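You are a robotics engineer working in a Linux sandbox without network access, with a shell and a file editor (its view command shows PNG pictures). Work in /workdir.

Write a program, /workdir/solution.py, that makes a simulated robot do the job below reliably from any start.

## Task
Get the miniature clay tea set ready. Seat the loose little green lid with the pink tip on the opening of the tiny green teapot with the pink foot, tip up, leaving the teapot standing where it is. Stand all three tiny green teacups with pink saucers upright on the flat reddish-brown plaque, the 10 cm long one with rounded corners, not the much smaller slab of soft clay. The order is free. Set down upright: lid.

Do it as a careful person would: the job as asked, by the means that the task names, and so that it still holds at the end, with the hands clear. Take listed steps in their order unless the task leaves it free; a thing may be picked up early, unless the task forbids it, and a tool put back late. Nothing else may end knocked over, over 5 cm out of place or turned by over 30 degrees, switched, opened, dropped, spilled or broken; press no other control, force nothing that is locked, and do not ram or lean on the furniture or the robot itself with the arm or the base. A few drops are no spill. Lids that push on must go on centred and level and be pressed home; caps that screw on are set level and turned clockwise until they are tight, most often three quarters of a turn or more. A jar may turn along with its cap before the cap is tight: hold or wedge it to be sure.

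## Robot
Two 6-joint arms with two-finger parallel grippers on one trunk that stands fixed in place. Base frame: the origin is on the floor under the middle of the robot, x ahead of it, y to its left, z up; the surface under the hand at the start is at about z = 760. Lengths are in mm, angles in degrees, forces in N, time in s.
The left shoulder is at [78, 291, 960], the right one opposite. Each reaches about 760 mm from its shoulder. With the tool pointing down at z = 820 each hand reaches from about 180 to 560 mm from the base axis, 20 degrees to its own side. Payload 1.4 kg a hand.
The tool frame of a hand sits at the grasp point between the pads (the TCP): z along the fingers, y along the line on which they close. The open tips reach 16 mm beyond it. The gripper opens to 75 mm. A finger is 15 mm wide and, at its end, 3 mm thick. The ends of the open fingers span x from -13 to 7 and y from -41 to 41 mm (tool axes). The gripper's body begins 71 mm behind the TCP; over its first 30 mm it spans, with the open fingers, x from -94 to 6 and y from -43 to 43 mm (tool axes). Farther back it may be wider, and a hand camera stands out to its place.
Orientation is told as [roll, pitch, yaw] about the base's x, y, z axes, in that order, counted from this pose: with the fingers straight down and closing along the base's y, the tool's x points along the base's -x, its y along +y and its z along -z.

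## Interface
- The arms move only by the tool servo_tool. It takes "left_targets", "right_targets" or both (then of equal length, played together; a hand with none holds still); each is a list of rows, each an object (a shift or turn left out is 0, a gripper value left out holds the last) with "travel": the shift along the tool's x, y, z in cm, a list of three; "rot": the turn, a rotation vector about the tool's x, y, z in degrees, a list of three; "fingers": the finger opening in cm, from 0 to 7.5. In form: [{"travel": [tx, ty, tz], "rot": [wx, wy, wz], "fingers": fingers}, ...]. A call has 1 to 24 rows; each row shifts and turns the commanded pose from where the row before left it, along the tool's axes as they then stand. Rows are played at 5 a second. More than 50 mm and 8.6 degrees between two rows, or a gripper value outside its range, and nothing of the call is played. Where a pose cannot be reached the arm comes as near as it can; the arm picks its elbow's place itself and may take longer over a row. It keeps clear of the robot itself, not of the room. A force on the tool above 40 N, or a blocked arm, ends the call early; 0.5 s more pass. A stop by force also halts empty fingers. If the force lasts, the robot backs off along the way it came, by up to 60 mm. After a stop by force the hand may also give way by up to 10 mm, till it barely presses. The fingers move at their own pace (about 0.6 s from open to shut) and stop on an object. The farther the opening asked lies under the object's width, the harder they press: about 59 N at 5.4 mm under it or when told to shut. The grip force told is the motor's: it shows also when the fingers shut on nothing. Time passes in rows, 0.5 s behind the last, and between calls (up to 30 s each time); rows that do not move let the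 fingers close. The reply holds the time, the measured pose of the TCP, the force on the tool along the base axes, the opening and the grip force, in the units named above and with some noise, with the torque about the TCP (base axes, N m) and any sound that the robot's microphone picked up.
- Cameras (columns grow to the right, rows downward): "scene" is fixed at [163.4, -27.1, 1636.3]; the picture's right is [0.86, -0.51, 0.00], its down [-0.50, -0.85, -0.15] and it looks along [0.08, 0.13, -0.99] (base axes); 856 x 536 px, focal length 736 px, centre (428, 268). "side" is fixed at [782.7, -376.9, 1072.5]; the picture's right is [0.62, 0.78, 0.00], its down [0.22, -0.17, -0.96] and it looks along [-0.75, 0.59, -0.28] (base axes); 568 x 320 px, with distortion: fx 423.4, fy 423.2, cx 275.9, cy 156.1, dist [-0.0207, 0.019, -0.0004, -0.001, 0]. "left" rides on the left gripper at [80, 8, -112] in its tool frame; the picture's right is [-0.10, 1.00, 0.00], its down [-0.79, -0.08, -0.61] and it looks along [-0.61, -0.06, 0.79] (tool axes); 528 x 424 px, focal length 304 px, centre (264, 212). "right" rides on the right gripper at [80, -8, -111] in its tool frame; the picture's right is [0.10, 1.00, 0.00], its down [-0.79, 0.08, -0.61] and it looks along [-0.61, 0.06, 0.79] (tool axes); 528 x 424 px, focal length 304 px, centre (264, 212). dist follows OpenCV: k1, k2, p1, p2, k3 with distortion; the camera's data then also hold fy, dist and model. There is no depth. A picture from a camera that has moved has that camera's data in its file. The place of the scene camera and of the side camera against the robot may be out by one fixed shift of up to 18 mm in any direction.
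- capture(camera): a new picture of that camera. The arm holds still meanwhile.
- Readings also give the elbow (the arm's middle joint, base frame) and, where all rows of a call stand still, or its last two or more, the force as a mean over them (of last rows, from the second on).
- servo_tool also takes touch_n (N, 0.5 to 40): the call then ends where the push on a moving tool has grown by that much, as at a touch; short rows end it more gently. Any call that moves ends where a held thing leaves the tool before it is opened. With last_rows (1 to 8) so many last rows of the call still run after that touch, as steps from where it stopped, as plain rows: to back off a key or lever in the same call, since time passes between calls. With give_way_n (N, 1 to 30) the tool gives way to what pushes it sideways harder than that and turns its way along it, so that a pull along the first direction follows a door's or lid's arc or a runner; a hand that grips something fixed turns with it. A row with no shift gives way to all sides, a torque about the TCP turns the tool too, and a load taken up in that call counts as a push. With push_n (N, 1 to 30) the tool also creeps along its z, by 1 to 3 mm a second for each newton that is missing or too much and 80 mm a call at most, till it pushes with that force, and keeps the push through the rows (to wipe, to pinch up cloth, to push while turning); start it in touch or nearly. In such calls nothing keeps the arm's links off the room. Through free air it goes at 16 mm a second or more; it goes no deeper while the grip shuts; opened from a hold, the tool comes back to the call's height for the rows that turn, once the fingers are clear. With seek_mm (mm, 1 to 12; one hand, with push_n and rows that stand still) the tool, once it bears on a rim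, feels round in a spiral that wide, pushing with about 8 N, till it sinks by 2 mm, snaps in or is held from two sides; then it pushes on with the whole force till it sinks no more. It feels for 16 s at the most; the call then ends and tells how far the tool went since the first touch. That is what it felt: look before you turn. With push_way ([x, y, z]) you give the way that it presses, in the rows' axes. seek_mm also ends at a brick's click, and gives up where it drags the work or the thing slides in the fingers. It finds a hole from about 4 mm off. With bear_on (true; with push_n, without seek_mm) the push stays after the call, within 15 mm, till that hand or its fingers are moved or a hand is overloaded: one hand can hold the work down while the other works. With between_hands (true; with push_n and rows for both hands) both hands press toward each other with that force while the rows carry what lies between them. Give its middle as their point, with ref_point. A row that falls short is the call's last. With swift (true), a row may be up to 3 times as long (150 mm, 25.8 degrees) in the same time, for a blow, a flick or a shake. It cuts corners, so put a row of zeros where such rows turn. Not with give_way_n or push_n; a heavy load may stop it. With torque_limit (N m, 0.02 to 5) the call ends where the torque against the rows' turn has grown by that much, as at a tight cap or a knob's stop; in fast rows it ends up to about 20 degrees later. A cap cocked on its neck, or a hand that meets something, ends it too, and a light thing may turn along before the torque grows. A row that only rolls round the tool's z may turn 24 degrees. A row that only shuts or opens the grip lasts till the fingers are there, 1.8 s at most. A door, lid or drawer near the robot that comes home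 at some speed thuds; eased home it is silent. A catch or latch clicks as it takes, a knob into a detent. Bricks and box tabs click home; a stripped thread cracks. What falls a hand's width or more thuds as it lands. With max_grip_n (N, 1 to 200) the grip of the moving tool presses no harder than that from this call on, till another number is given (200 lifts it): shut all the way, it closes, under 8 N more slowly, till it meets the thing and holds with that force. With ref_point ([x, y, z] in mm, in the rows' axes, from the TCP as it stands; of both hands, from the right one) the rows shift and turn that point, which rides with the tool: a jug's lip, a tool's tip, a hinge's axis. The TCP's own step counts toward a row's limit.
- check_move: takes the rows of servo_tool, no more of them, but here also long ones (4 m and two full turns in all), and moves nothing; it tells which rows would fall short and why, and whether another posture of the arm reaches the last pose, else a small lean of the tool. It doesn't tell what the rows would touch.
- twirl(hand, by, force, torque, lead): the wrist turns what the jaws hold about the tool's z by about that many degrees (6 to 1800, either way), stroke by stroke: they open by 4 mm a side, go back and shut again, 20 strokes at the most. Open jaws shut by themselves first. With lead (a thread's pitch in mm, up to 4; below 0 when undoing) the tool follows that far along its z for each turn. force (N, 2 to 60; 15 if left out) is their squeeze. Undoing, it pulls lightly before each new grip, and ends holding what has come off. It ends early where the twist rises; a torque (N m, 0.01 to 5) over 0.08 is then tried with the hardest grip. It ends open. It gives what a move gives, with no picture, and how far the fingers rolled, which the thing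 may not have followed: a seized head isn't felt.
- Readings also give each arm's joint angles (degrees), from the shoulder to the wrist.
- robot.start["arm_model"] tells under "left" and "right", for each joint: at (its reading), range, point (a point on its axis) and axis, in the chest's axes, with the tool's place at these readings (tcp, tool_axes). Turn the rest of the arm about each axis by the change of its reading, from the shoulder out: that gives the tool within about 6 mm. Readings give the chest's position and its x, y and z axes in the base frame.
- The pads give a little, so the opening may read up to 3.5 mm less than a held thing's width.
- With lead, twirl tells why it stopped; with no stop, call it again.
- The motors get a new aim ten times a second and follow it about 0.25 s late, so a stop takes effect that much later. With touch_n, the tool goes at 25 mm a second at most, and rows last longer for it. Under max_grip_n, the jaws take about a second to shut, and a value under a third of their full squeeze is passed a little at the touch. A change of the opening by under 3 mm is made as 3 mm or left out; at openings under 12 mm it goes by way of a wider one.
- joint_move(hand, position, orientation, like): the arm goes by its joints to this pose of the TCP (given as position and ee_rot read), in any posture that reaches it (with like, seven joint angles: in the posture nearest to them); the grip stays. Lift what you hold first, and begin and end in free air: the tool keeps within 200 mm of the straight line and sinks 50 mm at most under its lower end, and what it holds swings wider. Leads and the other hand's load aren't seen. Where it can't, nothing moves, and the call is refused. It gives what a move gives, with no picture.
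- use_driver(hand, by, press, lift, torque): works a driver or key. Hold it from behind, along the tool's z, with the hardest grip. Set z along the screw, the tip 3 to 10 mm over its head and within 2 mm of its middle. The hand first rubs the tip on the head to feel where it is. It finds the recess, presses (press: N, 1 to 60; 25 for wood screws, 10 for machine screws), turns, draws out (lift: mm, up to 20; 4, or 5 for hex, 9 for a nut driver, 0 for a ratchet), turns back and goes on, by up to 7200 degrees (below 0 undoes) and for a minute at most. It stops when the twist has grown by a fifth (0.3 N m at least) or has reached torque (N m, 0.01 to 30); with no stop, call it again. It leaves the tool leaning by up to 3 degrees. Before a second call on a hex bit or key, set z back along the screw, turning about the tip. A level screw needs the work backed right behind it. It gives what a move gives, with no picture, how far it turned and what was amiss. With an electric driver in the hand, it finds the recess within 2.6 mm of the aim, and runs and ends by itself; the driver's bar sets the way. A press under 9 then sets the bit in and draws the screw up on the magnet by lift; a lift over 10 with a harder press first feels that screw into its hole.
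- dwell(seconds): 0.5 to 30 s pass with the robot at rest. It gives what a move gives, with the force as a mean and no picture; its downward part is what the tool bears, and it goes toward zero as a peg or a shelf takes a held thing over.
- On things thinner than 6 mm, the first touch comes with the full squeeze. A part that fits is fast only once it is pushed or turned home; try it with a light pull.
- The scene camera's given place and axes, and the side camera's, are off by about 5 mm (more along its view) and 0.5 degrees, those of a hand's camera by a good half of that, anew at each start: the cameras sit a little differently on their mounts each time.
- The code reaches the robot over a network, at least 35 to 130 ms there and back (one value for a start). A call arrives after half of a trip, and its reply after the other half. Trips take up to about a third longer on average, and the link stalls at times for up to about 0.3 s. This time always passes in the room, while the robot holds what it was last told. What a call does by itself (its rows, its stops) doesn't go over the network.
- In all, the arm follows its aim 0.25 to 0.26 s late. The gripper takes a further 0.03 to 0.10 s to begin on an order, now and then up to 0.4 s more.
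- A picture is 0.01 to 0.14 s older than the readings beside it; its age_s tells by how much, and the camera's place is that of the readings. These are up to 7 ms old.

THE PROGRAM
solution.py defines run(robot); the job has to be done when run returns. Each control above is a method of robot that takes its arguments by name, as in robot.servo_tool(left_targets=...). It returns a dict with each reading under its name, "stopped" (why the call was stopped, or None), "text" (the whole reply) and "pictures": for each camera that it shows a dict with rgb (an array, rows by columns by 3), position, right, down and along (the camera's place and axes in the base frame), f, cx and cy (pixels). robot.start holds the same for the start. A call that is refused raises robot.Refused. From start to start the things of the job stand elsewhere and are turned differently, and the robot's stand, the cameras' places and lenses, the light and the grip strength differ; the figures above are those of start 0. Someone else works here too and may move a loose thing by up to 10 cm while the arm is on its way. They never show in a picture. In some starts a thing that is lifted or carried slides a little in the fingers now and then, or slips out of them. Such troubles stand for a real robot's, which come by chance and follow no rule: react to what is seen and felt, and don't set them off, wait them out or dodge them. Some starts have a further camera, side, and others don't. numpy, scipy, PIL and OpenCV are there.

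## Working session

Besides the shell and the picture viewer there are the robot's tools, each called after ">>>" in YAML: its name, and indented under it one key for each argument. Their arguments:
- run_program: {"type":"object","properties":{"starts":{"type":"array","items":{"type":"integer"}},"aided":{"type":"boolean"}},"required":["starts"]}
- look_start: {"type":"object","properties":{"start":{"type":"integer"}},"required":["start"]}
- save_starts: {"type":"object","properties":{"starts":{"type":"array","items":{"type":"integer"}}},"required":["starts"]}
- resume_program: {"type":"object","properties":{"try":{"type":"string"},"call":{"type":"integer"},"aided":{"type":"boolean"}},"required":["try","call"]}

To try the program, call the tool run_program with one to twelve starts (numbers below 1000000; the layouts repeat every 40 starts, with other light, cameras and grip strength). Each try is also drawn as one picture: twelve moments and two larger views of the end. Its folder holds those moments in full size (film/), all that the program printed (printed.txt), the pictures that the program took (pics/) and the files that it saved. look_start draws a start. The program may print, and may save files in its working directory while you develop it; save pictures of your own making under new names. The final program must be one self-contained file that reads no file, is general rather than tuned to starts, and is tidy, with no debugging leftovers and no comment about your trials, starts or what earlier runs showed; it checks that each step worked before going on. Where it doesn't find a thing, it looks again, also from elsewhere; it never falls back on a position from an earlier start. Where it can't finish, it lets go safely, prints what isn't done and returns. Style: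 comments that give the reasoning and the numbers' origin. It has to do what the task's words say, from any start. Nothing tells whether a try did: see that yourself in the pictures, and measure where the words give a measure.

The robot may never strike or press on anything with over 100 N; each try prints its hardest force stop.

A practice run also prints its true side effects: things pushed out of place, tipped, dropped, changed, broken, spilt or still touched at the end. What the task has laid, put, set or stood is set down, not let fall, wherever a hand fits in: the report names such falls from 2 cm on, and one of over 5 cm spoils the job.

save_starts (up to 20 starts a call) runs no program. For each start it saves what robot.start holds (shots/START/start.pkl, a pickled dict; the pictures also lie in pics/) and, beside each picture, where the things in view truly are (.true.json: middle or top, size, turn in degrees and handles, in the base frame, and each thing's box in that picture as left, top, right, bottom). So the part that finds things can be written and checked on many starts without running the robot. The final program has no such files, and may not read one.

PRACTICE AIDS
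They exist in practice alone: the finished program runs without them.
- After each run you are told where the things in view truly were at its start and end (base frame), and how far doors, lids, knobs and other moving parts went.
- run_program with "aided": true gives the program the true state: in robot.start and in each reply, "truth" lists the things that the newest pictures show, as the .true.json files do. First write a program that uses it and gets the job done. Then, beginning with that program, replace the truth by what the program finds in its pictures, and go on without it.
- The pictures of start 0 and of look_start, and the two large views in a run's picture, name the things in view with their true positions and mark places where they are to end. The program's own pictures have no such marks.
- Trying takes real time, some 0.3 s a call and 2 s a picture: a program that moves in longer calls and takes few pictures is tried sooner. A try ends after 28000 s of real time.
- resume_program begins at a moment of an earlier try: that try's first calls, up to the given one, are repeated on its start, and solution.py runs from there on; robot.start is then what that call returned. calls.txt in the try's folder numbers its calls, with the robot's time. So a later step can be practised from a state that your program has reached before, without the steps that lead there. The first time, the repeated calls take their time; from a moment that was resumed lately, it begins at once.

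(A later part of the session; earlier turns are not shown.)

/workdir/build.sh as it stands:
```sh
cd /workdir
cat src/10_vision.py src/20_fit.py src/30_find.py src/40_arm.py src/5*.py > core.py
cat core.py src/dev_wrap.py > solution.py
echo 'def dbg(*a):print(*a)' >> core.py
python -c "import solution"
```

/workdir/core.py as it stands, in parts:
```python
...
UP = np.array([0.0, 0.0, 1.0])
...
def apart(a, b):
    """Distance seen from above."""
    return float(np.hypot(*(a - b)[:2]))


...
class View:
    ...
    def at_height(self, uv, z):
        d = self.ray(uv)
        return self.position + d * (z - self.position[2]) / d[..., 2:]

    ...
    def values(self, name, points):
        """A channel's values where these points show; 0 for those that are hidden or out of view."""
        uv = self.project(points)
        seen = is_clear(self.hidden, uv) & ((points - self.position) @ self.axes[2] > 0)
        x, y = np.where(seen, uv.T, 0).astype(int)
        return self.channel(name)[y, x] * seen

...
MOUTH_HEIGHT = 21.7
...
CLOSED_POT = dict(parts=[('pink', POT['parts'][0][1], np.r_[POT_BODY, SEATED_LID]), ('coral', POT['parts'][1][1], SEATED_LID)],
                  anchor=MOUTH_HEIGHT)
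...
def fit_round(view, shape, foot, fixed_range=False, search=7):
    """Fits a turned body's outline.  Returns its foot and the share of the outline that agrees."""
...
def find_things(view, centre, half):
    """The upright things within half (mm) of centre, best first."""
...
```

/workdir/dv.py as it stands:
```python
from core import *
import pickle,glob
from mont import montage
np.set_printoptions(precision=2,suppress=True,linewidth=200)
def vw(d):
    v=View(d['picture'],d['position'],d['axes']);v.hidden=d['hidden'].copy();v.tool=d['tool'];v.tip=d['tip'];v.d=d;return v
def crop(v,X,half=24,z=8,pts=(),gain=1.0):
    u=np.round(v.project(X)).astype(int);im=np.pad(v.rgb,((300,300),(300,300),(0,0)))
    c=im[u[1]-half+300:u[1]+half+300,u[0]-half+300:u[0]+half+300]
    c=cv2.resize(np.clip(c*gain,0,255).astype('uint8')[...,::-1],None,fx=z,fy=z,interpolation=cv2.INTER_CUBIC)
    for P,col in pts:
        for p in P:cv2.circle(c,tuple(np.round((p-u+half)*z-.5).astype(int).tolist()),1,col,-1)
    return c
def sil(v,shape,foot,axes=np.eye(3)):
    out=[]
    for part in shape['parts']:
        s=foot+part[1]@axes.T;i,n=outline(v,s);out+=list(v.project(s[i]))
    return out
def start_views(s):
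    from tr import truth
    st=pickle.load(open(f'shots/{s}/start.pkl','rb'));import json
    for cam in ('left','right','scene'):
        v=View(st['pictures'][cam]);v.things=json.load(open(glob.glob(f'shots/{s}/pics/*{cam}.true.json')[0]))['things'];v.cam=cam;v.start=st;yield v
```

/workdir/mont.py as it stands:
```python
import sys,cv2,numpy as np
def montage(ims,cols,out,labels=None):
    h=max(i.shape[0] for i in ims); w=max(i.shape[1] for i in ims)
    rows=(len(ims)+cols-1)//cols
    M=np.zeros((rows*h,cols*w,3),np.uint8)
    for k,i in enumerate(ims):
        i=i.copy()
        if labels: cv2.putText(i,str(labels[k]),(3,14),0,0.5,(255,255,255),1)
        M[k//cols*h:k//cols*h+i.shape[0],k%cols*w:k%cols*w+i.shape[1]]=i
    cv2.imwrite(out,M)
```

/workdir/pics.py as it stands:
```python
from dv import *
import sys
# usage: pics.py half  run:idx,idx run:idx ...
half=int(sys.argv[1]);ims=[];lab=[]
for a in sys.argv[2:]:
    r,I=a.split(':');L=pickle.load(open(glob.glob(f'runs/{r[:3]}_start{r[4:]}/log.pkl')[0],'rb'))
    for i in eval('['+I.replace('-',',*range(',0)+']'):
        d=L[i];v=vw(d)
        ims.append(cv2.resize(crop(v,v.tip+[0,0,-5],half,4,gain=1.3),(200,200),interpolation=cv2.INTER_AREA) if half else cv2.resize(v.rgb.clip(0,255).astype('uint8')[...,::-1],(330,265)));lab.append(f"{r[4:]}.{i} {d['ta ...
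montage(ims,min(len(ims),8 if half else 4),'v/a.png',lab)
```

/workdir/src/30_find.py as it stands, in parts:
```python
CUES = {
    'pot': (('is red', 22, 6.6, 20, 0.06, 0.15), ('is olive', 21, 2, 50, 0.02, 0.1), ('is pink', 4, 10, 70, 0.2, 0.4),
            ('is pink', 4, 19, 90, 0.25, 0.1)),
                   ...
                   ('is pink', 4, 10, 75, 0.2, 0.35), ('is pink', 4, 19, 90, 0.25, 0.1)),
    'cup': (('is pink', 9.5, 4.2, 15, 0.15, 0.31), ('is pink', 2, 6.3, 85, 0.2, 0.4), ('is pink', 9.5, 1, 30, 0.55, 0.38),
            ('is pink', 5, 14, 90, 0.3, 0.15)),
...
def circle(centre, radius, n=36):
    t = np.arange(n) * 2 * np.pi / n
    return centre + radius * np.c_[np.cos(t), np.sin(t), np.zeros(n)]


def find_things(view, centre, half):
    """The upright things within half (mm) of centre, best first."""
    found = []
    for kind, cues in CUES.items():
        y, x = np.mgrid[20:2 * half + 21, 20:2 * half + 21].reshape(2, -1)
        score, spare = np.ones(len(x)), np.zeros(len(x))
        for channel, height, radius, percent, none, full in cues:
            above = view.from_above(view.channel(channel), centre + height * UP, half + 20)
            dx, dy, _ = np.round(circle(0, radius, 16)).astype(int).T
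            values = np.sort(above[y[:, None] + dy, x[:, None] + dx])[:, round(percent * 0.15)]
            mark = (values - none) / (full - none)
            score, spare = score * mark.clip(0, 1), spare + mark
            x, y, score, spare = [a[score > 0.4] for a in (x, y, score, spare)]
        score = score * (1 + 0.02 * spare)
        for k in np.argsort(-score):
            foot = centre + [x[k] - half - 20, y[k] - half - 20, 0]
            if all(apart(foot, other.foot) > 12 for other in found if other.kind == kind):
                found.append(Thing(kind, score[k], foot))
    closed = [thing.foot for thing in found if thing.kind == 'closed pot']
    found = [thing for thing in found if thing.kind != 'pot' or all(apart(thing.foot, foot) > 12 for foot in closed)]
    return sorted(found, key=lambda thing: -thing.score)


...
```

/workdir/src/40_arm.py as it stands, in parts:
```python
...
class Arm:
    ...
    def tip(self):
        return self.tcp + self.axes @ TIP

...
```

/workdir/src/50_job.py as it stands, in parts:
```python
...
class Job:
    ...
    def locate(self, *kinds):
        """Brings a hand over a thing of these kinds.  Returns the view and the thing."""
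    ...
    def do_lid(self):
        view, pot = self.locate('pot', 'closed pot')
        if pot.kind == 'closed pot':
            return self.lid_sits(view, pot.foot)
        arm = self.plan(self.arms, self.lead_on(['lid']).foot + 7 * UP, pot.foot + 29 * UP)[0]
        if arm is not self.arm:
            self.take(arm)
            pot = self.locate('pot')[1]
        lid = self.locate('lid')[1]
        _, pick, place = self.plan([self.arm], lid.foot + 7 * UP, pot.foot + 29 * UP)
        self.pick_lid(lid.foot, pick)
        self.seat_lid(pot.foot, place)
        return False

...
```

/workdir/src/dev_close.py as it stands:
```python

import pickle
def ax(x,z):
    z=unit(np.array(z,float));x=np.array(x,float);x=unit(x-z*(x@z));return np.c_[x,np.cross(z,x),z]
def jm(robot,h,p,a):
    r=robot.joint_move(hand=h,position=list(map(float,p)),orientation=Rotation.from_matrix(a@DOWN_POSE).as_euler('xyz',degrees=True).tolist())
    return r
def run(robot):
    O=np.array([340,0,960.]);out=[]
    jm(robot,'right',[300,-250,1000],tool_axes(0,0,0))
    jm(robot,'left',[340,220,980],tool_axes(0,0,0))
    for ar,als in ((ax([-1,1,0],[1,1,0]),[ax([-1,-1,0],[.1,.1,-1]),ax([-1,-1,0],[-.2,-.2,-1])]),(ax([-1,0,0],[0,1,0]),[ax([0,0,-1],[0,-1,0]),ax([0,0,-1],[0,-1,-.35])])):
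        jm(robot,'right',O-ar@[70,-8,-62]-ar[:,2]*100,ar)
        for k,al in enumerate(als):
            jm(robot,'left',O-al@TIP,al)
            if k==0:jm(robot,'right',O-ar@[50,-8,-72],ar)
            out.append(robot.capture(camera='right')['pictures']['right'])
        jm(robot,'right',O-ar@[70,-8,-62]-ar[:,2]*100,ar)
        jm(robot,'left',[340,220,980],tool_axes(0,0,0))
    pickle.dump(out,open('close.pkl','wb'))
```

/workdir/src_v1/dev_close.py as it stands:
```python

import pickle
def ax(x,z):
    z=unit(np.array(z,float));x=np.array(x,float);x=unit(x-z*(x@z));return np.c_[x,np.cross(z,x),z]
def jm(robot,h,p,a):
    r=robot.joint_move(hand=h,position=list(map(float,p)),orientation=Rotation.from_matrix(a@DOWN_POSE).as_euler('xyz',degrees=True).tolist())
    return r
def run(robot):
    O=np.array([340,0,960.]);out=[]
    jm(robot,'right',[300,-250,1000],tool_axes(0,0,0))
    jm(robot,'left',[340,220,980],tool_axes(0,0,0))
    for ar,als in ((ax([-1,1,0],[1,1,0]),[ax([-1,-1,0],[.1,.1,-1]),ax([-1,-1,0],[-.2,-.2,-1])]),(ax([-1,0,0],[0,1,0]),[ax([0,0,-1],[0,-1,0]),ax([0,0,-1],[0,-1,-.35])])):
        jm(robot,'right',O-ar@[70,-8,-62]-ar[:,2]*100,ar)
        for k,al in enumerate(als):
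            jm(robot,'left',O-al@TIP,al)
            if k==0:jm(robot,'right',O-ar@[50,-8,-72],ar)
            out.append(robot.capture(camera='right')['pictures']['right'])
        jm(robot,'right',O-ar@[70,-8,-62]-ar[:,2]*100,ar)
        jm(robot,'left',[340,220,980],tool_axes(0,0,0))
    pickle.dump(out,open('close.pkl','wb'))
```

```bash
cd /workdir && cat > an39.py <<'E'
from dv import *
ims=[];lab=[]
for f in sorted(glob.glob('runs/01[67]*/log.pkl')):
    L=pickle.load(open(f,'rb'))
    for i,d in enumerate(L):
        if d['tag'] not in('observe','visit') :continue
        v=vw(d);c=v.at_height(v.centre-(0,60),760);T=find_things(v,c,220)
        lid=[t for t in d['truth'] if t['name']=='clay teapot lid'];on=bool(lid) and lid[0]['centre'][2]>780
        for t in T:
            if t.kind=='closed pot' and not(on and apart(t.foot,np.array(lid[0]['centre']))<35):
                ims.append(cv2.resize(crop(v,t.foot+[0,0,18],24,4,gain=1.2),(100,100),interpolation=cv2.INTER_AREA));lab.append(f"{f[14:16]}.{i} {t.score:.1f}")
print(len(ims))
if ims:montage(ims[:42],14,'v/a.png',lab)
E
python an39.py
```

```text
32
```

View /workdir/v/a.png

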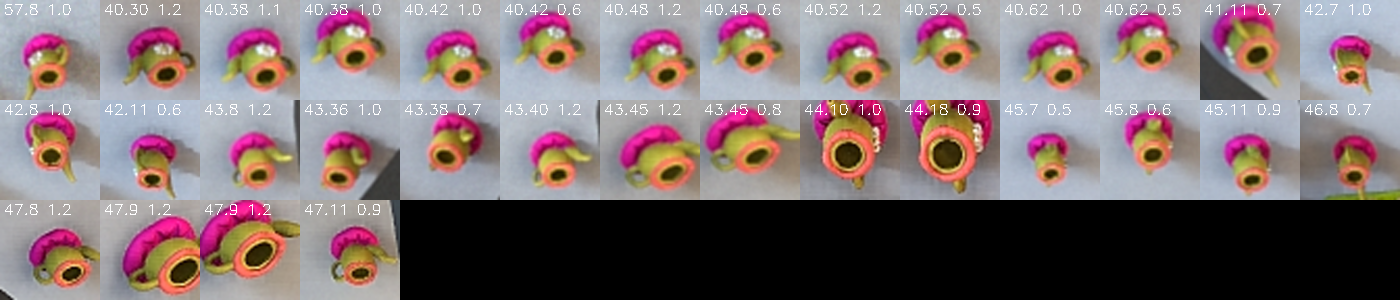

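```bash
cd /workdir && python - <<'E'
p='src/30_find.py';s=open(p).read()
a=s.index("    'pot': (");b=s.index("    'cup': (")
s=s[:a]+"""    'pot': (('is red', 22, 7, 45, 0.1, 0.22), ('is red', 22, 6.6, 20, -0.3, -0.1), ('is olive', 21, 2, 50, 0.02, 0.1), ('is pink', 4, 10, 75, 0.2, 0.4),
            ('is pink', 4, 19, 90, 0.25, 0.1)),
"""+s[b:]
a=s.index("    closed = [");b=s.index("    return sorted(found")
s=s[:a]+s[b:]
open(p,'w').write(s)
E
sh build.sh
cat > an39.py <<'E'
from dv import *
ims=[];lab=[];R={0:[],1:[]};miss=[]
for f in sorted(glob.glob('runs/01[567]*/log.pkl')):
    L=pickle.load(open(f,'rb'))
    for i,d in enumerate(L):
        v=vw(d)
        if v.tip[2]<840 or 'truth' not in d:continue
        c=v.at_height(v.centre-(0,60),760);T=[t for t in find_things(v,c,220) if t.kind=='pot']
        lid=[t for t in d['truth'] if t['name']=='clay teapot lid'];on=bool(lid) and lid[0]['centre'][2]>780
        P=[np.array(t['centre']) for t in d['truth'] if t['name']=='clay teapot']
        good=[t for t in T if P and apart(t.foot,P[0])<40][:1]
        for t in T:
            if not any(t is g for g in good):
                ims.append(cv2.resize(crop(v,t.foot+[0,0,18],24,4,gain=1.2),(100,100),interpolation=cv2.INTER_AREA));lab.append(f"{f[14:16]}.{i} {t.score:.1f}")
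        if P and apart(P[0],v.tip)<45:
            if not good: miss.append((f[14:16],i,on));continue
            foot,sh=fit_round(v,CLOSED_POT,good[0].foot,fixed_range=True)
            R[int(on)].append((good[0].score,sh,apart(foot,good[0].foot),-np.median(v.values('dark',circle(foot+MOUTH_HEIGHT*UP,2))),-np.median(v.values('dark',circle(foot+MOUTH_HEIGHT*UP,7)))))
print(len(ims),miss)
for k in R: a=np.array(R[k]);print(k,len(a),a.min(0),np.median(a,0),a.max(0),(a[:,3]/a[:,4]).min(),(a[:,3]/a[:,4]).max())
if ims:montage(ims[:42],14,'v/a.png',lab)
print(lab)
E
python an39.py
```

```text
86 []
0 29 [  1.21   0.53   0.09  15.45 114.86] [  1.25   0.83   0.38  21.41 125.58] [  1.27   0.93   1.55  31.06 133.93] 0.11633914689236463 0.24068836724012252
1 6 [  1.04   0.71   0.09 120.5   94.1 ] [  1.2    0.72   0.67 131.59 105.89] [  1.24   0.8    0.83 137.68 115.21] 1.1595689651689955 1.463058383163866
['40.0 1.2', '40.7 0.5', '40.9 1.2', '40.11 1.1', '40.16 1.2', '50.5 0.6', '54.7 0.6', '55.0 1.2', '55.4 0.9', '55.7 0.7', '55.11 1.1', '55.14 0.6', '55.16 1.0', '57.0 1.2', '57.9 1.1', '57.12 0.9', '62.4 0.6', '62.7 0.6', '62.12 1.2', '62.13 1.2', '62.16 1.0', '68.7 0.8', '68.9 1.1', '68.11 0.6', '68.16 1.2', '70.13 1.2', '73.9 0.6', '75.9 1.2', '75.16 0.8', '57.8 1.2', '57.24 0.8', '57.29 0.6', '57.39 0.6', '57.46 1.0', '57.46 0.9', '40.0 1.2', '40.5 1.2', '40.7 1.1', '40.11 1.1', '40.21 1.0', '40.30 1.2', '40.38 1.2', '40.42 1.2', '40.43 0.5', '40.48 1.1', '40.52 1.2', '40.62 1.2', '41.39 1.0', '41.49 0.7', '42.8 0.9', '42.29 1.1', '42.37 1.2', '42.41 0.6', '42.42 0.9', '42.46 1.1', '42.47 0.9', '42.52 0.8', '43.4 1.2', '43.8 1.2', '43.35 0.6', '43.38 0.5', '43.40 1.2', '43.45 1.2', '43.54 1.2', '43.60 1.2', '43.71 1.2', '43.80 1.2', '43.80 0.7', '43.95 1.2', '44.10 0.8', '45.8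 0.8', '45.11 1.1', '45.25 1.2', '45.33 1.1', '45.39 1.0', '45.40 1.1', '45.49 0.7', '45.57 1.2', '45.57 0.9', '46.8 0.6', '46.11 0.5', '46.36 0.7', '46.47 1.2', '46.47 0.5', '47.8 1.2', '47.9 1.2']
```

View /workdir/v/a.png

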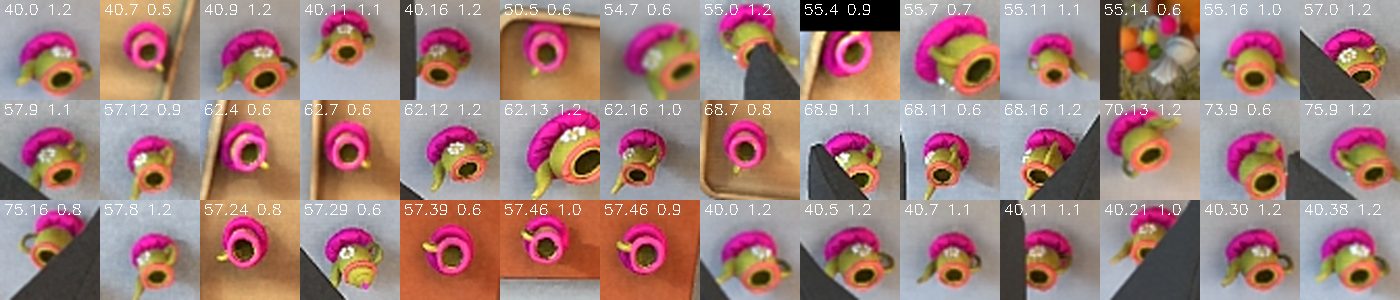

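```bash
cd /workdir && python - <<'E'
p='src/30_find.py';s=open(p).read()
s=s.replace("('is red', 22, 6.6, 20, -0.3, -0.1), ","('is pink', 22, 6, 75, 0.28, 0.15), ")
s=s.replace("if all(apart(foot, other.foot) > 12 for other in found if other.kind == kind):","if all(apart(foot, other.foot) > (30 if kind == 'pot' else 12) for other in found if other.kind == kind):")
open(p,'w').write(s)
E
sh build.sh; python an39.py
```

```text
2 []
0 29 [  1.18   0.53   0.09  15.45 114.86] [  1.22   0.83   0.43  21.67 125.58] [  1.23   0.93   1.55  31.06 133.93] 0.11633914689236463 0.24068836724012252
1 6 [  1.05   0.71   0.09 120.5   94.1 ] [  1.22   0.72   0.62 131.59 105.89] [  1.24   0.8    0.83 137.68 115.21] 1.1595689651689955 1.463058383163866
['55.14 0.6', '43.35 0.6']
```

```bash
cd /workdir && python - <<'E'
p='src/50_job.py';s=open(p).read()
s=s.replace("""        view, pot = self.locate('pot', 'closed pot')
        if pot.kind == 'closed pot':
            return""","""        view, pot = self.locate('pot')
        if np.median(view.values('dark', circle(pot.foot + MOUTH_HEIGHT * UP, 2))) < -70:
            return""")
open(p,'w').write(s)
E
sh build.sh
```

```text
(no output)
```

>>> run_program:
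  starts: [40,43,44,50,55,70]
  aided: true

```text
start 40: the program ran to its end; ended at 579 s after 381 calls; force stops 0; side effects: teapot lid is still touched; teapot lid was dropped, not set down; picture: runs/021_start40/film.png
truly, at the start (base frame, mm): clay teapot lid middle [258.0, 226.0, 766.0], turned 67.0 degrees; clay teapot middle [381.0, 160.0, 771.0], turned -77.0 degrees; clay teacup with pressed-on saucer middle [420.0, -43.0, 770.0], turned 47.0 degrees; clay base plaque top [280.0, 50.0, 766.0], turned -90.0 degrees; clay teacup with pressed-on saucer middle [415.0, -86.0, 769.0], turned -128.0 degrees; clay teacup with pressed-on saucer middle [368.0, -68.0, 765.0], turned 169.0 degrees; clay base plaque middle [280.0, 50.0, 763.0], turned -90.0 degrees; orange clay figurine middle [412.0, 67.0, 779.0], turned -90.0 degrees; small wooden tray middle [415.0, -85.0, 764.0], turned -90.0 degrees; clay plate middle [407.0, -218.0, 769.0], turned -90.0 degrees; clay ox middle [439.0, 73.0, 787.0], turned -90.0 degrees; clay cooking stove middle [443.0, -212.0, 774.0], turned -82.0 degrees; clay plate middle [407.0, -252.0, 769.0], turned -90.0 degrees; clay watermelon half middle [483.0, 74.0, 800.0], turned -90.0 degrees; clay watermelon half middle [480.0, 64.0, 800.0], turned -90.0 degrees; clay watermelon middle [484.0, 52.0, 804.0], turned -90.0 degrees
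truly, at the end (base frame, mm): clay teapot lid middle [20.0, 102.0, 146.0], turned 129.0 degrees; clay teapot middle [381.0, 160.0, 771.0], turned -77.0 degrees; clay teacup with pressed-on saucer middle [271.0, 26.0, 772.0], turned 48.0 degrees; clay base plaque top [280.0, 50.0, 766.0], turned -90.0 degrees; clay teacup with pressed-on saucer middle [275.0, 78.0, 771.0], turned -91.0 degrees; clay teacup with pressed-on saucer middle [294.0, 50.0, 771.0], turned -140.0 degrees; clay plum middle [409.0, -360.0, 773.0], turned -40.0 degrees; clay lemon middle [409.0, -326.0, 773.0], turned -90.0 degrees; clay flatbread middle [409.0, -290.0, 769.0], turned -90.0 degrees; clay pail middle [451.0, -372.0, 777.0], turned -90.0 degrees; clay cooking pot middle [449.0, -336.0, 774.0], turned -90.0 degrees; clay water pitcher middle [453.0, -302.0, 776.0], turned -90.0 degrees; clay plate middle [407.0, -252.0, 769.0], turned -90.0 degrees; clay griddle middle [447.0, -260.0, 770.0], turned -110.0 degrees; display board middle [465.0, -290.0, 764.0], turned -90.0 degrees; clay plate middle [407.0, -218.0, 769.0], turned -90.0 degrees
truly, parts that move: clay house door turns from 0 (shut) to 100 (open) degrees: 38 at the start, 38 to 38 on the way, 38 at the end; fern frond turns from 0 (shut) to 30 (open) degrees: 0 at the start, 0 to 0.2 on the way, 0.2 at the end
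lid False cups True
112 pictures; the grip is 1.8 mm wide; no lid is to be seen; no lid is to be seen; no lid is to be seen; the cup is no longer there

start 43: the program ran to its end; ended at 310 s after 215 calls; force stops 0; side effects: none; picture: runs/021_start43/film.png
truly, at the start (base frame, mm): clay teapot lid middle [344.0, 304.0, 766.0], turned -150.0 degrees; clay teapot middle [488.0, 203.0, 771.0], turned 126.0 degrees; clay teacup with pressed-on saucer middle [454.0, -123.0, 770.0], turned 120.0 degrees; clay base plaque top [330.0, 50.0, 766.0], turned -90.0 degrees; clay teacup with pressed-on saucer middle [465.0, -86.0, 769.0], turned -128.0 degrees; clay teacup with pressed-on saucer middle [462.0, -54.0, 769.0], turned -78.0 degrees; clay base plaque middle [330.0, 50.0, 763.0], turned -90.0 degrees; small wooden tray middle [465.0, -85.0, 764.0], turned -90.0 degrees; clay plate middle [457.0, -218.0, 769.0], turned -90.0 degrees; clay plate middle [457.0, -252.0, 769.0], turned -90.0 degrees; clay cooking stove middle [493.0, -212.0, 774.0], turned -82.0 degrees; orange clay figurine middle [462.0, 67.0, 779.0], turned -90.0 degrees; clay flatbread middle [459.0, -290.0, 769.0], turned -90.0 degrees; clay griddle middle [497.0, -260.0, 770.0], turned -110.0 degrees; clay ox middle [489.0, 73.0, 787.0], turned -90.0 degrees; clay watermelon middle [534.0, 52.0, 804.0], turned -90.0 degrees
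truly, at the end (base frame, mm): clay teapot lid middle [490.0, 201.0, 786.0], turned -174.0 degrees; clay teapot middle [488.0, 203.0, 771.0], turned 126.0 degrees; clay teacup with pressed-on saucer middle [323.0, 85.0, 772.0], turned 76.0 degrees; clay base plaque top [330.0, 50.0, 766.0], turned -90.0 degrees; clay teacup with pressed-on saucer middle [320.0, 21.0, 771.0], turned -108.0 degrees; clay teacup with pressed-on saucer middle [336.0, 49.0, 771.0], turned -112.0 degrees; clay plum middle [459.0, -360.0, 773.0], turned -40.0 degrees; clay lemon middle [459.0, -326.0, 773.0], turned -90.0 degrees; clay flatbread middle [459.0, -290.0, 769.0], turned -90.0 degrees; clay pail middle [501.0, -372.0, 777.0], turned -90.0 degrees; clay cooking pot middle [499.0, -336.0, 774.0], turned -90.0 degrees; clay plate middle [457.0, -252.0, 769.0], turned -90.0 degrees; clay water pitcher middle [503.0, -302.0, 776.0], turned -90.0 degrees; banding wheel plate middle [290.0, -580.0, 814.0], turned to -0.0 degrees (shut 0.0, open 360.0); clay plate middle [457.0, -218.0, 769.0], turned -90.0 degrees; clay griddle middle [497.0, -260.0, 770.0], turned -110.0 degrees
truly, parts that move: banding wheel plate turns from 0 (shut) to 360 (open) degrees: -0 at the start, -0 to -0 on the way, -0 at the end; clay house door turns from 0 (shut) to 100 (open) degrees: 38 at the start, 38 to 38 on the way, 38 at the end
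lid True cups True
52 pictures; the outline does not fit (0.33)

start 44: the program ran to its end; ended at 826 s after 534 calls; force stops 1, the hardest at 40 N; side effects: none; picture: runs/021_start44/film.png
truly, at the start (base frame, mm): clay teapot lid middle [406.0, 313.0, 766.0], turned -166.0 degrees; clay teapot middle [563.0, 164.0, 771.0], turned -169.0 degrees; clay teacup with pressed-on saucer middle [503.0, -121.0, 770.0], turned -80.0 degrees; clay base plaque top [380.0, 50.0, 766.0], turned -90.0 degrees; clay teacup with pressed-on saucer middle [515.0, -86.0, 769.0], turned -128.0 degrees; clay teacup with pressed-on saucer middle [495.0, -45.0, 769.0], turned 51.0 degrees; clay base plaque middle [380.0, 50.0, 763.0], turned -90.0 degrees; orange clay figurine middle [512.0, 67.0, 779.0], turned -90.0 degrees; clay ox middle [539.0, 73.0, 787.0], turned -90.0 degrees; clay watermelon half middle [583.0, 74.0, 800.0], turned -90.0 degrees; clay watermelon half middle [580.0, 64.0, 800.0], turned -90.0 degrees; blue clay figurine middle [635.0, 234.0, 782.0], turned -90.0 degrees; clay watermelon middle [584.0, 52.0, 804.0], turned -90.0 degrees; clay strawberry middle [598.0, 71.0, 801.0], turned -90.0 degrees; clay doll middle [644.0, 217.0, 784.0], turned -90.0 degrees; clay fruit cart middle [596.0, 61.0, 780.0], turned -90.0 degrees
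truly, at the end (base frame, mm): clay teapot lid middle [570.0, 132.0, 765.0], turned 78.0 degrees; clay teapot middle [562.0, 164.0, 771.0], turned -169.0 degrees; clay teacup with pressed-on saucer middle [495.0, -125.0, 770.0], turned -58.0 degrees; clay base plaque top [380.0, 50.0, 766.0], turned -90.0 degrees; clay teacup with pressed-on saucer middle [374.0, 21.0, 771.0], turned -121.0 degrees; clay teacup with pressed-on saucer middle [393.0, 49.0, 771.0], turned 57.0 degrees; clay plum middle [509.0, -360.0, 773.0], turned -40.0 degrees; clay lemon middle [509.0, -326.0, 773.0], turned -90.0 degrees; banding wheel plate middle [340.0, -580.0, 814.0], turned to -0.0 degrees (shut 0.0, open 360.0); clay flatbread middle [509.0, -290.0, 769.0], turned -90.0 degrees; clay plate middle [507.0, -252.0, 769.0], turned -90.0 degrees; clay cooking pot middle [549.0, -336.0, 774.0], turned -90.0 degrees; clay pail middle [551.0, -372.0, 777.0], turned -90.0 degrees; clay water pitcher middle [553.0, -302.0, 776.0], turned -90.0 degrees; banding wheel middle [340.0, -580.0, 778.0], turned -90.0 degrees; clay plate middle [507.0, -218.0, 769.0], turned -90.0 degrees
truly, parts that move: banding wheel plate turns from 0 (shut) to 360 (open) degrees: -0 at the start, -0 to -0 on the way, -0 at the end; clay house door turns from 0 (shut) to 100 (open) degrees: 38 at the start, 38 to 38 on the way, 38 at the end
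lid False cups False
141 pictures; stopped in row 11 (left hand): the held th; no lid is to be seen; no lid is to be seen; no lid is to be seen; the fingers do not get into place; something is in the way of the fingers; the fingers do not get into place; the fingers do not get into place; stopped in row 1 (right hand): the force o

start 50: the program ran to its end; ended at 328 s after 231 calls; force stops 0; side effects: none; picture: runs/021_start50/film.png
truly, at the start (base frame, mm): clay teapot lid middle [391.0, 131.0, 766.0], turned 125.0 degrees; clay teapot middle [417.0, 251.0, 771.0], turned 64.0 degrees; clay teacup with pressed-on saucer middle [442.0, -121.0, 770.0], turned -24.0 degrees; clay base plaque top [330.0, 50.0, 766.0], turned -90.0 degrees; clay teacup with pressed-on saucer middle [465.0, -86.0, 769.0], turned -128.0 degrees; clay teacup with pressed-on saucer middle [512.0, -45.0, 765.0], turned 14.0 degrees; clay plate middle [457.0, -218.0, 769.0], turned -90.0 degrees; small wooden tray middle [465.0, -85.0, 764.0], turned -90.0 degrees; clay cooking stove middle [493.0, -212.0, 774.0], turned -82.0 degrees; clay plate middle [457.0, -252.0, 769.0], turned -90.0 degrees; clay flatbread middle [459.0, -290.0, 769.0], turned -90.0 degrees; clay griddle middle [497.0, -260.0, 770.0], turned -110.0 degrees; clay water well middle [557.0, -217.0, 793.0], turned -80.0 degrees; clay base plaque middle [330.0, 50.0, 763.0], turned -90.0 degrees; clay lemon middle [459.0, -326.0, 773.0], turned -90.0 degrees; clay water pitcher middle [503.0, -302.0, 776.0], turned -90.0 degrees
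truly, at the end (base frame, mm): clay teapot lid middle [416.0, 249.0, 786.0], turned 147.0 degrees; clay teapot middle [417.0, 251.0, 771.0], turned 64.0 degrees; clay teacup with pressed-on saucer middle [324.0, 78.0, 772.0], turned 24.0 degrees; clay base plaque top [330.0, 50.0, 766.0], turned -90.0 degrees; clay teacup with pressed-on saucer middle [326.0, 24.0, 771.0], turned -108.0 degrees; clay teacup with pressed-on saucer middle [344.0, 54.0, 771.0], turned 51.0 degrees; clay plum middle [459.0, -360.0, 773.0], turned -40.0 degrees; clay lemon middle [459.0, -326.0, 773.0], turned -90.0 degrees; clay flatbread middle [459.0, -290.0, 769.0], turned -90.0 degrees; clay plate middle [457.0, -252.0, 769.0], turned -90.0 degrees; clay cooking pot middle [499.0, -336.0, 774.0], turned -90.0 degrees; clay pail middle [501.0, -372.0, 777.0], turned -90.0 degrees; clay water pitcher middle [503.0, -302.0, 776.0], turned -90.0 degrees; banding wheel plate middle [290.0, -580.0, 814.0], turned to -0.0 degrees (shut 0.0, open 360.0); clay plate middle [457.0, -218.0, 769.0], turned -90.0 degrees; clay griddle middle [497.0, -260.0, 770.0], turned -110.0 degrees
truly, parts that move: banding wheel plate turns from 0 (shut) to 360 (open) degrees: -0 at the start, -0 to -0 on the way, -0 at the end; clay house door turns from 0 (shut) to 100 (open) degrees: 38 at the start, 38 to 38 on the way, 38 at the end
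lid True cups True
51 pictures; the cup is no longer there

start 55: the program ran to its end; ended at 542 s after 354 calls; force stops 1, the hardest at 58 N; side effects: none; picture: runs/021_start55/film.png
truly, at the start (base frame, mm): clay teapot lid middle [355.0, 184.0, 766.0], turned 118.0 degrees; clay teapot middle [435.0, 170.0, 771.0], turned 80.0 degrees; clay teacup with pressed-on saucer middle [444.0, 28.0, 766.0], turned 180.0 degrees; clay base plaque top [330.0, 100.0, 766.0], turned -90.0 degrees; clay teacup with pressed-on saucer middle [465.0, -36.0, 769.0], turned -128.0 degrees; clay teacup with pressed-on saucer middle [441.0, -77.0, 769.0], turned 180.0 degrees; clay base plaque middle [330.0, 100.0, 763.0], turned -90.0 degrees; orange clay figurine middle [462.0, 117.0, 779.0], turned -90.0 degrees; clay ox middle [490.0, 123.0, 787.0], turned -90.0 degrees; small wooden tray middle [465.0, -35.0, 764.0], turned -90.0 degrees; clay plate middle [457.0, -168.0, 769.0], turned -90.0 degrees; clay watermelon half middle [530.0, 114.0, 800.0], turned -90.0 degrees; clay watermelon half middle [533.0, 124.0, 800.0], turned -90.0 degrees; clay plate middle [457.0, -202.0, 769.0], turned -90.0 degrees; clay watermelon middle [534.0, 102.0, 804.0], turned -90.0 degrees; clay cooking stove middle [493.0, -162.0, 774.0], turned -82.0 degrees
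truly, at the end (base frame, mm): clay teapot lid middle [435.0, 168.0, 786.0], turned 100.0 degrees; clay teapot middle [436.0, 170.0, 771.0], turned 80.0 degrees; clay teacup with pressed-on saucer middle [317.0, 130.0, 772.0], turned -120.0 degrees; clay base plaque top [330.0, 100.0, 766.0], turned -90.0 degrees; clay teacup with pressed-on saucer middle [326.0, 73.0, 771.0], turned -118.0 degrees; clay teacup with pressed-on saucer middle [345.0, 101.0, 771.0], turned -156.0 degrees; banding wheel plate middle [290.0, -530.0, 814.0], turned to -0.0 degrees (shut 0.0, open 360.0); clay lemon middle [459.0, -276.0, 773.0], turned -90.0 degrees; clay pail middle [501.0, -322.0, 777.0], turned -90.0 degrees; clay flatbread middle [459.0, -240.0, 769.0], turned -90.0 degrees; clay cooking pot middle [499.0, -286.0, 774.0], turned -90.0 degrees; banding wheel middle [290.0, -530.0, 778.0], turned -90.0 degrees; clay water pitcher middle [503.0, -252.0, 776.0], turned -90.0 degrees; clay plate middle [457.0, -202.0, 769.0], turned -90.0 degrees; clay charpai cot middle [557.0, -306.0, 778.0], turned -98.0 degrees; display board middle [515.0, -240.0, 764.0], turned -90.0 degrees
truly, parts that move: banding wheel plate turns from 0 (shut) to 360 (open) degrees: -0 at the start, -0 to -0 on the way, -0 at the end
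lid False cups False
74 pictures; the fingers do not get into place; stopped in row 1 (left hand): the force on; the fingers do not get into place; something is in the way of the fingers; out of reach; out of reach; out of reach

start 70: the program ran to its end; ended at 373 s after 250 calls; force stops 1, the hardest at 40 N; side effects: none; picture: runs/021_start70/film.png
truly, at the start (base frame, mm): clay teapot lid middle [359.0, 229.0, 766.0], turned 172.0 degrees; clay teapot middle [583.0, 299.0, 771.0], turned 159.0 degrees; clay teacup with pressed-on saucer middle [512.0, -68.0, 770.0], turned -70.0 degrees; clay base plaque top [380.0, 100.0, 766.0], turned -90.0 degrees; clay teacup with pressed-on saucer middle [515.0, -36.0, 769.0], turned -128.0 degrees; clay teacup with pressed-on saucer middle [558.0, -13.0, 765.0], turned -98.0 degrees; clay base plaque middle [380.0, 100.0, 763.0], turned -90.0 degrees; orange clay figurine middle [512.0, 117.0, 779.0], turned -90.0 degrees; small wooden tray middle [515.0, -35.0, 764.0], turned -90.0 degrees; clay ox middle [540.0, 123.0, 787.0], turned -90.0 degrees; clay plate middle [507.0, -168.0, 769.0], turned -90.0 degrees; clay watermelon half middle [583.0, 124.0, 800.0], turned -90.0 degrees; clay plate middle [507.0, -202.0, 769.0], turned -90.0 degrees; clay watermelon half middle [580.0, 114.0, 800.0], turned -90.0 degrees; clay watermelon middle [584.0, 102.0, 804.0], turned -90.0 degrees; clay cooking stove middle [543.0, -162.0, 774.0], turned -82.0 degrees
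truly, at the end (base frame, mm): clay teapot lid middle [584.0, 298.0, 786.0], turned -133.0 degrees; clay teapot middle [583.0, 299.0, 771.0], turned 159.0 degrees; clay teacup with pressed-on saucer middle [513.0, -68.0, 770.0], turned -70.0 degrees; clay base plaque top [380.0, 100.0, 766.0], turned -90.0 degrees; clay teacup with pressed-on saucer middle [381.0, 77.0, 771.0], turned -120.0 degrees; clay teacup with pressed-on saucer middle [558.0, -13.0, 765.0], turned -98.0 degrees; banding wheel plate middle [340.0, -530.0, 814.0], turned to -0.0 degrees (shut 0.0, open 360.0); banding wheel middle [340.0, -530.0, 778.0], turned -90.0 degrees; clay lemon middle [509.0, -276.0, 773.0], turned -90.0 degrees; clay flatbread middle [509.0, -240.0, 769.0], turned -90.0 degrees; clay cooking pot middle [549.0, -286.0, 774.0], turned -90.0 degrees; clay plate middle [507.0, -202.0, 769.0], turned -90.0 degrees; clay water pitcher middle [553.0, -252.0, 776.0], turned -90.0 degrees; clay plate middle [507.0, -168.0, 769.0], turned -90.0 degrees; display board middle [565.0, -240.0, 764.0], turned -90.0 degrees; clay griddle middle [547.0, -210.0, 770.0], turned -110.0 degrees
truly, parts that move: banding wheel plate turns from 0 (shut) to 360 (open) degrees: -0 at the start, -0 to -0 on the way, -0 at the end; clay house door turns from 0 (shut) to 100 (open) degrees: 38 at the start, 38 to 38 on the way, 38 at the end
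lid True cups False
64 pictures; the fingers do not get into place; stopped in row 1 (left hand): the force on; the cup is no longer there; the cup is no longer there; the arm fell short; the arm fell short; the cup is no longer there; the cup is no longer there
```

```bash
cd /workdir; for s in 40 44; do echo == $s; grep -v slide runs/021_start$s/dbg.txt | cut -c1-130 | head -24; done; echo; grep -h "STOP" runs/021_start*/dbg.txt | cut -c1-220
```

```text
== 40
  2     6 calibrated right [-0.93  0.91  0.  ] 1.00
  7    20 calibrated left [ 1.86 -2.36  0.  ] 1.00
 11    28 plan 2 1 0.33 4 -52.50 -22.50
 12    31 plan 1 1 0.48 4 -60.00 -22.50
 14    43 touch [ 0.9  -0.49 -2.77] 1.75 8.06
 15    48 straddle 0 [-0.43  0.73 -0.39] 2.77
 15    52 straddle 1 [-0.37 -0.63  0.21] 2.91
 15    57 straddle 2 [ 0.91 -2.   -0.59] 2.12
 15    62 straddle 3 [-0.47 -1.77 -0.89] 1.27
 15    66 straddle 4 [ 0.35 -0.17  0.21] 1.99
 16    66 straddle 4 [ 1.24 -0.11  0.3 ] 1.99
 16    69 shut 1.80 [ 2.05 -0.43 11.31]
 16    69 SETBACK the grip is 1.8 mm wide
 17    76 plan 2 1 0.48 4 -60.00 -22.50
 18    80    tilt teapot lid [21.0, 96.0, 160.0] 67
 18    80    tilt teapot lid [13.0, 103.0, 147.0] 49
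 19    82    tilt teapot lid [20.0, 102.0, 146.0] 56
 25    96    tilt teapot lid [20.0, 102.0, 146.0] 55
 26    98    tilt teapot lid [20.0, 102.0, 146.0] 56
 26   101    tilt teapot lid [20.0, 102.0, 146.0] 55
 27   103    tilt teapot lid [20.0, 102.0, 146.0] 56
 28   109    tilt teapot lid [20.0, 102.0, 146.0] 55
 29   112    tilt teapot lid [20.0, 102.0, 146.0] 56
 30   118    tilt teapot lid [20.0, 102.0, 146.0] 55
== 44
  2     5 calibrated right [0.36 3.   0.  ] 0.96
  7    19 calibrated left [1.8  1.87 0.  ] 1.00
 11    27 plan 2 1 5.35 20 0.00 -15.00
 12    30 plan 1 1 11.11 20 22.50 0.00
 14    40 touch [ 1.85 -0.84 -0.45] 3.47 10.23
 15    45 straddle 0 [ 1.27 -0.95  0.52] 3.35
 15    49 straddle 1 [-0.06  0.16  0.54] 3.82
 16    49 straddle 1 [-1.86 -0.38  0.41] 3.82
 16    54 straddle 2 [-0.63 -0.79  0.43] 4.07
 16    58 straddle 3 [-1.91  1.03 -1.06] 3.19
 16    62 straddle 4 [0.31 0.12 0.34] 3.84
 17    62 straddle 4 [ 0.89 -0.27  0.05] 3.84
 17    65 shut 7.50 [ 0.82 -0.21  8.25]
 22    80 stroke 0 [0.  2.2] [-0.42  2.52  0.  ] 6.43 [564.64 159.03 762.38]
 23    84 stroke 1 [0. 0.] [ 1.39 -0.58  0.2 ] 8.23 [564.21 158.97 762.38]
 24    88 stroke 2 [0. 0.] [ 0.22 -0.4  -0.08] 8.10 [564.55 159.14 762.38]
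 24    91    tilt teapot lid [570.0, 132.0, 765.0] 115
 24    91 STOP stopped in row 11 (left hand): the held thing left the tool; the commanded pose is now the measured one [ 0.07  1.3
 24    91 SETBACK stopped in row 11 (left hand): the held thing left the tool; the commanded pose is now the measured one
 25    96 plan 2 1 4.42 20 0.00 -15.00
 48   166 SETBACK no lid is to be seen
 71   279 SETBACK no lid is to be seen
 94   390 SETBACK no lid is to be seen
 95   393 placed 0

 24    91 STOP stopped in row 11 (left hand): the held thing left the tool; the commanded pose is now the measured one [ 0.07  1.33 10.19]
141   818 STOP stopped in row 1 (right hand): the force on the tool passed its limit at 40 N (the readings are from after the stop); the commanded pose is now the measured one [ -2.84   1.12 -11.73]
 23   144 STOP stopped in row 1 (left hand): the force on the tool passed its limit at 58 N (the readings are from after the stop); the commanded pose is now the measured one [ 2.85 -0.69  2.73]
 24   133 STOP stopped in row 1 (left hand): the force on the tool passed its limit at 40 N (the readings are from after the stop); the commanded pose is now the measured one [4.95 0.11 5.18]
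 57   342 STOP None [ 108.28 -153.74    8.82]
 57   344 STOP None [  88.93 -127.06   10.4 ]
```

```bash
cd /workdir && for s in 55 70; do echo == $s; grep -v slide runs/021_start$s/dbg.txt | cut -c1-100 | head -42; done
```

```text
== 55
  2     6 calibrated right [-3.22  1.95  0.  ] 1.00
  7    20 calibrated left [-1.57 -1.81  0.  ] 1.00
 11    28 plan 2 1 0.02 4 -22.50 -22.50
 12    30 plan 1 1 0.43 4 -30.00 -37.50
 14    42 touch [ 0.51 -1.46 -3.22] 4.93 10.06
 15    47 straddle 0 [ 1.97 -0.18 -0.01] 3.14
 15    51 straddle 1 [-1.04  0.51  1.29] 4.52
 15    56 straddle 2 [-0.31  0.58  0.79] 4.61
 15    60 straddle 3 [ 0.68 -0.83 -0.51] 3.41
 15    65 straddle 4 [-1.06  0.6  -1.41] 2.74
 15    69 straddle 5 [ 0.99 -0.76  1.49] 4.92
 15    74 straddle 6 [ 1.01  0.4  -1.11] 2.85
 15    78 straddle 7 [-0.06  1.28  1.29] 4.89
 15    82 straddle 8 [-0.29 -0.7   0.79] 4.91
 15    87 straddle 9 [ 0.07 -0.39 -0.21] 4.21
 16    87 straddle 9 [ 0.06 -1.02 -0.18] 4.21
 16    92 straddle 10 [-1.98 -0.04 -0.31] 3.90
 16    96 straddle 11 [-0.8  -0.65 -0.51] 3.85
 16    96 SETBACK the fingers do not get into place
 17   102 plan 2 1 0.02 4 -22.50 -22.50
 18   104 plan 1 1 0.18 4 -37.50 -37.50
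 20   116 touch [ 1.98 -0.77 -2.75] 4.77 10.58
 21   120 straddle 0 [1.33 0.74 2.3 ] 5.15
 21   125 straddle 1 [-0.2   0.17 -1.1 ] 4.01
 21   129 straddle 2 [-2.34 -1.22  0.1 ] 4.72
 21   134 straddle 3 [ 1.57 -0.65  0.1 ] 4.56
 21   138 straddle 4 [ 0.23 -0.03 -0.3 ] 4.09
 22   138 straddle 4 [ 0.13 -0.63 -0.34] 4.09
 22   143 straddle 5 [-0.53  0.21 -0.6 ] 3.81
 23   143 straddle 5 [ 0.11 -0.52 -0.68] 3.81
 23   144 STOP stopped in row 1 (left hand): the force on the tool passed its limit at 58 N (the rea
 23   144 SETBACK stopped in row 1 (left hand): the force on the tool passed its limit at 58 N (the 
 24   152 plan 2 1 0.02 4 -22.50 -22.50
 25   154 plan 1 1 0.18 4 -37.50 -37.50
 27   165 touch [-1.32  0.8  -2.48] 1.96 8.37
 28   170 straddle 0 [-4.45  0.59 -3.27] -0.25
 28   174 straddle 1 [-1.41 -1.76  0.63] 0.55
 28   179 straddle 2 [ 2.44 -0.25  0.13] 0.50
 28   183 straddle 3 [ 0.21 -0.71 -1.27] -0.87
 28   188 straddle 4 [-1.02  0.27  0.03] -0.47
 29   188 straddle 4 [-1.02 -1.09  0.1 ] -0.47
 29   192 straddle 5 [-2.1  -3.   -0.67] -0.07
== 70
  2     5 calibrated right [-1.78  0.11  0.  ] 1.00
  7    19 calibrated left [ 1.77 -0.48  0.  ] 1.00
 11    28 plan 2 1 4.80 20 -15.00 0.00
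 12    30 plan 1 1 8.00 20 -15.00 15.00
 14    40 touch [ 1.21 -0.8  -0.51] 2.69 7.91
 15    45 straddle 0 [1.46 0.11 0.24] 3.18
 16    45 straddle 0 [ 0.45 -0.35  0.85] 3.18
 16    49 straddle 1 [-1.92 -1.12 -1.08] 3.04
 16    54 straddle 2 [ 0.12  0.84 -0.16] 3.12
 16    58 straddle 3 [ 0.18 -1.45  0.54] 3.89
 16    63 straddle 4 [ 1.44 -1.64  0.03] 3.44
 16    67 straddle 5 [-1.06  0.7  -0.37] 3.05
 16    72 straddle 6 [ 0.74  0.74 -0.46] 2.80
 16    76 straddle 7 [-0.58 -0.74  0.95] 3.99
 16    80 straddle 8 [ 1.03  0.22 -0.35] 3.61
 17    80 straddle 8 [1.24 1.14 0.13] 3.61
 17    85 straddle 9 [-1.52  0.98  0.81] 4.30
 17    89 straddle 10 [-0.04  0.72 -1.45] 2.59
 17    94 straddle 11 [-0.72 -0.62 -0.75] 2.53
 17    94 SETBACK the fingers do not get into place
 18   100 plan 2 1 4.81 20 -15.00 0.00
 19   103 plan 1 1 8.01 20 -15.00 15.00
 21   114 touch [ 1.93 -0.08 -0.14] 3.69 10.85
 22   118 straddle 0 [ 1.47 -0.01 -0.73] 2.15
 22   122 straddle 1 [ 0.08 -0.93  1.08] 3.65
 22   127 straddle 2 [-1.26  0.56  0.27] 3.40
 23   127 straddle 2 [-2.63  0.37  0.83] 3.40
 23   131 straddle 3 [-0.55 -0.05 -0.32] 3.00
 24   131 straddle 3 [ 0.04 -0.52  0.23] 3.00
 24   133 STOP stopped in row 1 (left hand): the force on the tool passed its limit at 40 N (the rea
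 24   133 SETBACK stopped in row 1 (left hand): the force on the tool passed its limit at 40 N (the 
 25   140 plan 2 1 4.82 20 -15.00 0.00
 26   143 plan 1 1 7.72 20 -15.00 15.00
 28   152 touch [-4.77  0.29 -1.6 ] -2.61 4.29
 29   157 straddle 0 [-7.04 -0.18 -5.2 ] -2.13
 29   161 straddle 1 [-5.84 -0.03 -3.17] -4.04
 29   166 straddle 2 [-3.12 -1.05 -0.85] -3.29
 29   170 straddle 3 [-0.01 -0.54 -0.97] -3.88
 29   175 straddle 4 [-0.58 -2.03  0.65] -2.13
 29   180 straddle 5 [-0.45 -0.2  -0.35] -2.81
 30   180 straddle 5 [-1.05 -0.34  0.19] -2.81
 30   182 shut 7.60 [-1.98 -0.01  6.84]
```

```bash
cd /workdir && python pics.py 26 021_40:14,15,16,17 021_55:22 021_70:23 021_44:16,17,18,19,20,21,22,23 021_43:14,15; cat an29.py | head -20; grep -n "max_grip" src_v1/dev_exp.py src_v1/dev_close.py | head
```

```text
from dv import *
import sys
for f in sorted(glob.glob(f'runs/{sys.argv[1]}*/log.pkl')):
    L=pickle.load(open(f,'rb'));D=open(f.replace('log.pkl','dbg.txt')).read().splitlines()
    for k,l in enumerate(D):
        if ('shut' in l or 'STOP' in l) and 'straddle' in D[k-1]:
            i=int(l.split()[0])-1;j=i
            while L[j]['tag']=='straddle':j-=1
            if L[j]['tag']!='pick_lid':continue
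            o=[]
            for n in(j-2,j-1,j,i):
                v=vw(L[n]);F=[t for t in find_things(v,np.r_[v.tip[:2],760],12) if t.kind=='lid']
                p=F[0].foot if F else v.tip-[0,0,6.8 if n==i else 0]
                p,q=fit_round(v,LID,p);p,q=fit_round(v,LID,p);o.append(p[2])
                if n==j:zt=v.tip[2]-5.3*abs(v.tool[2,0])-13*abs(v.tool[2,1])
            print(f.split('/')[1],i,'tip z',round(v.tip[2]-zt,1),'size-touch',np.array(o)-zt,'tilt',np.degrees(v.tool[2,:2]),' '.join(l.split()[2:4]))
```

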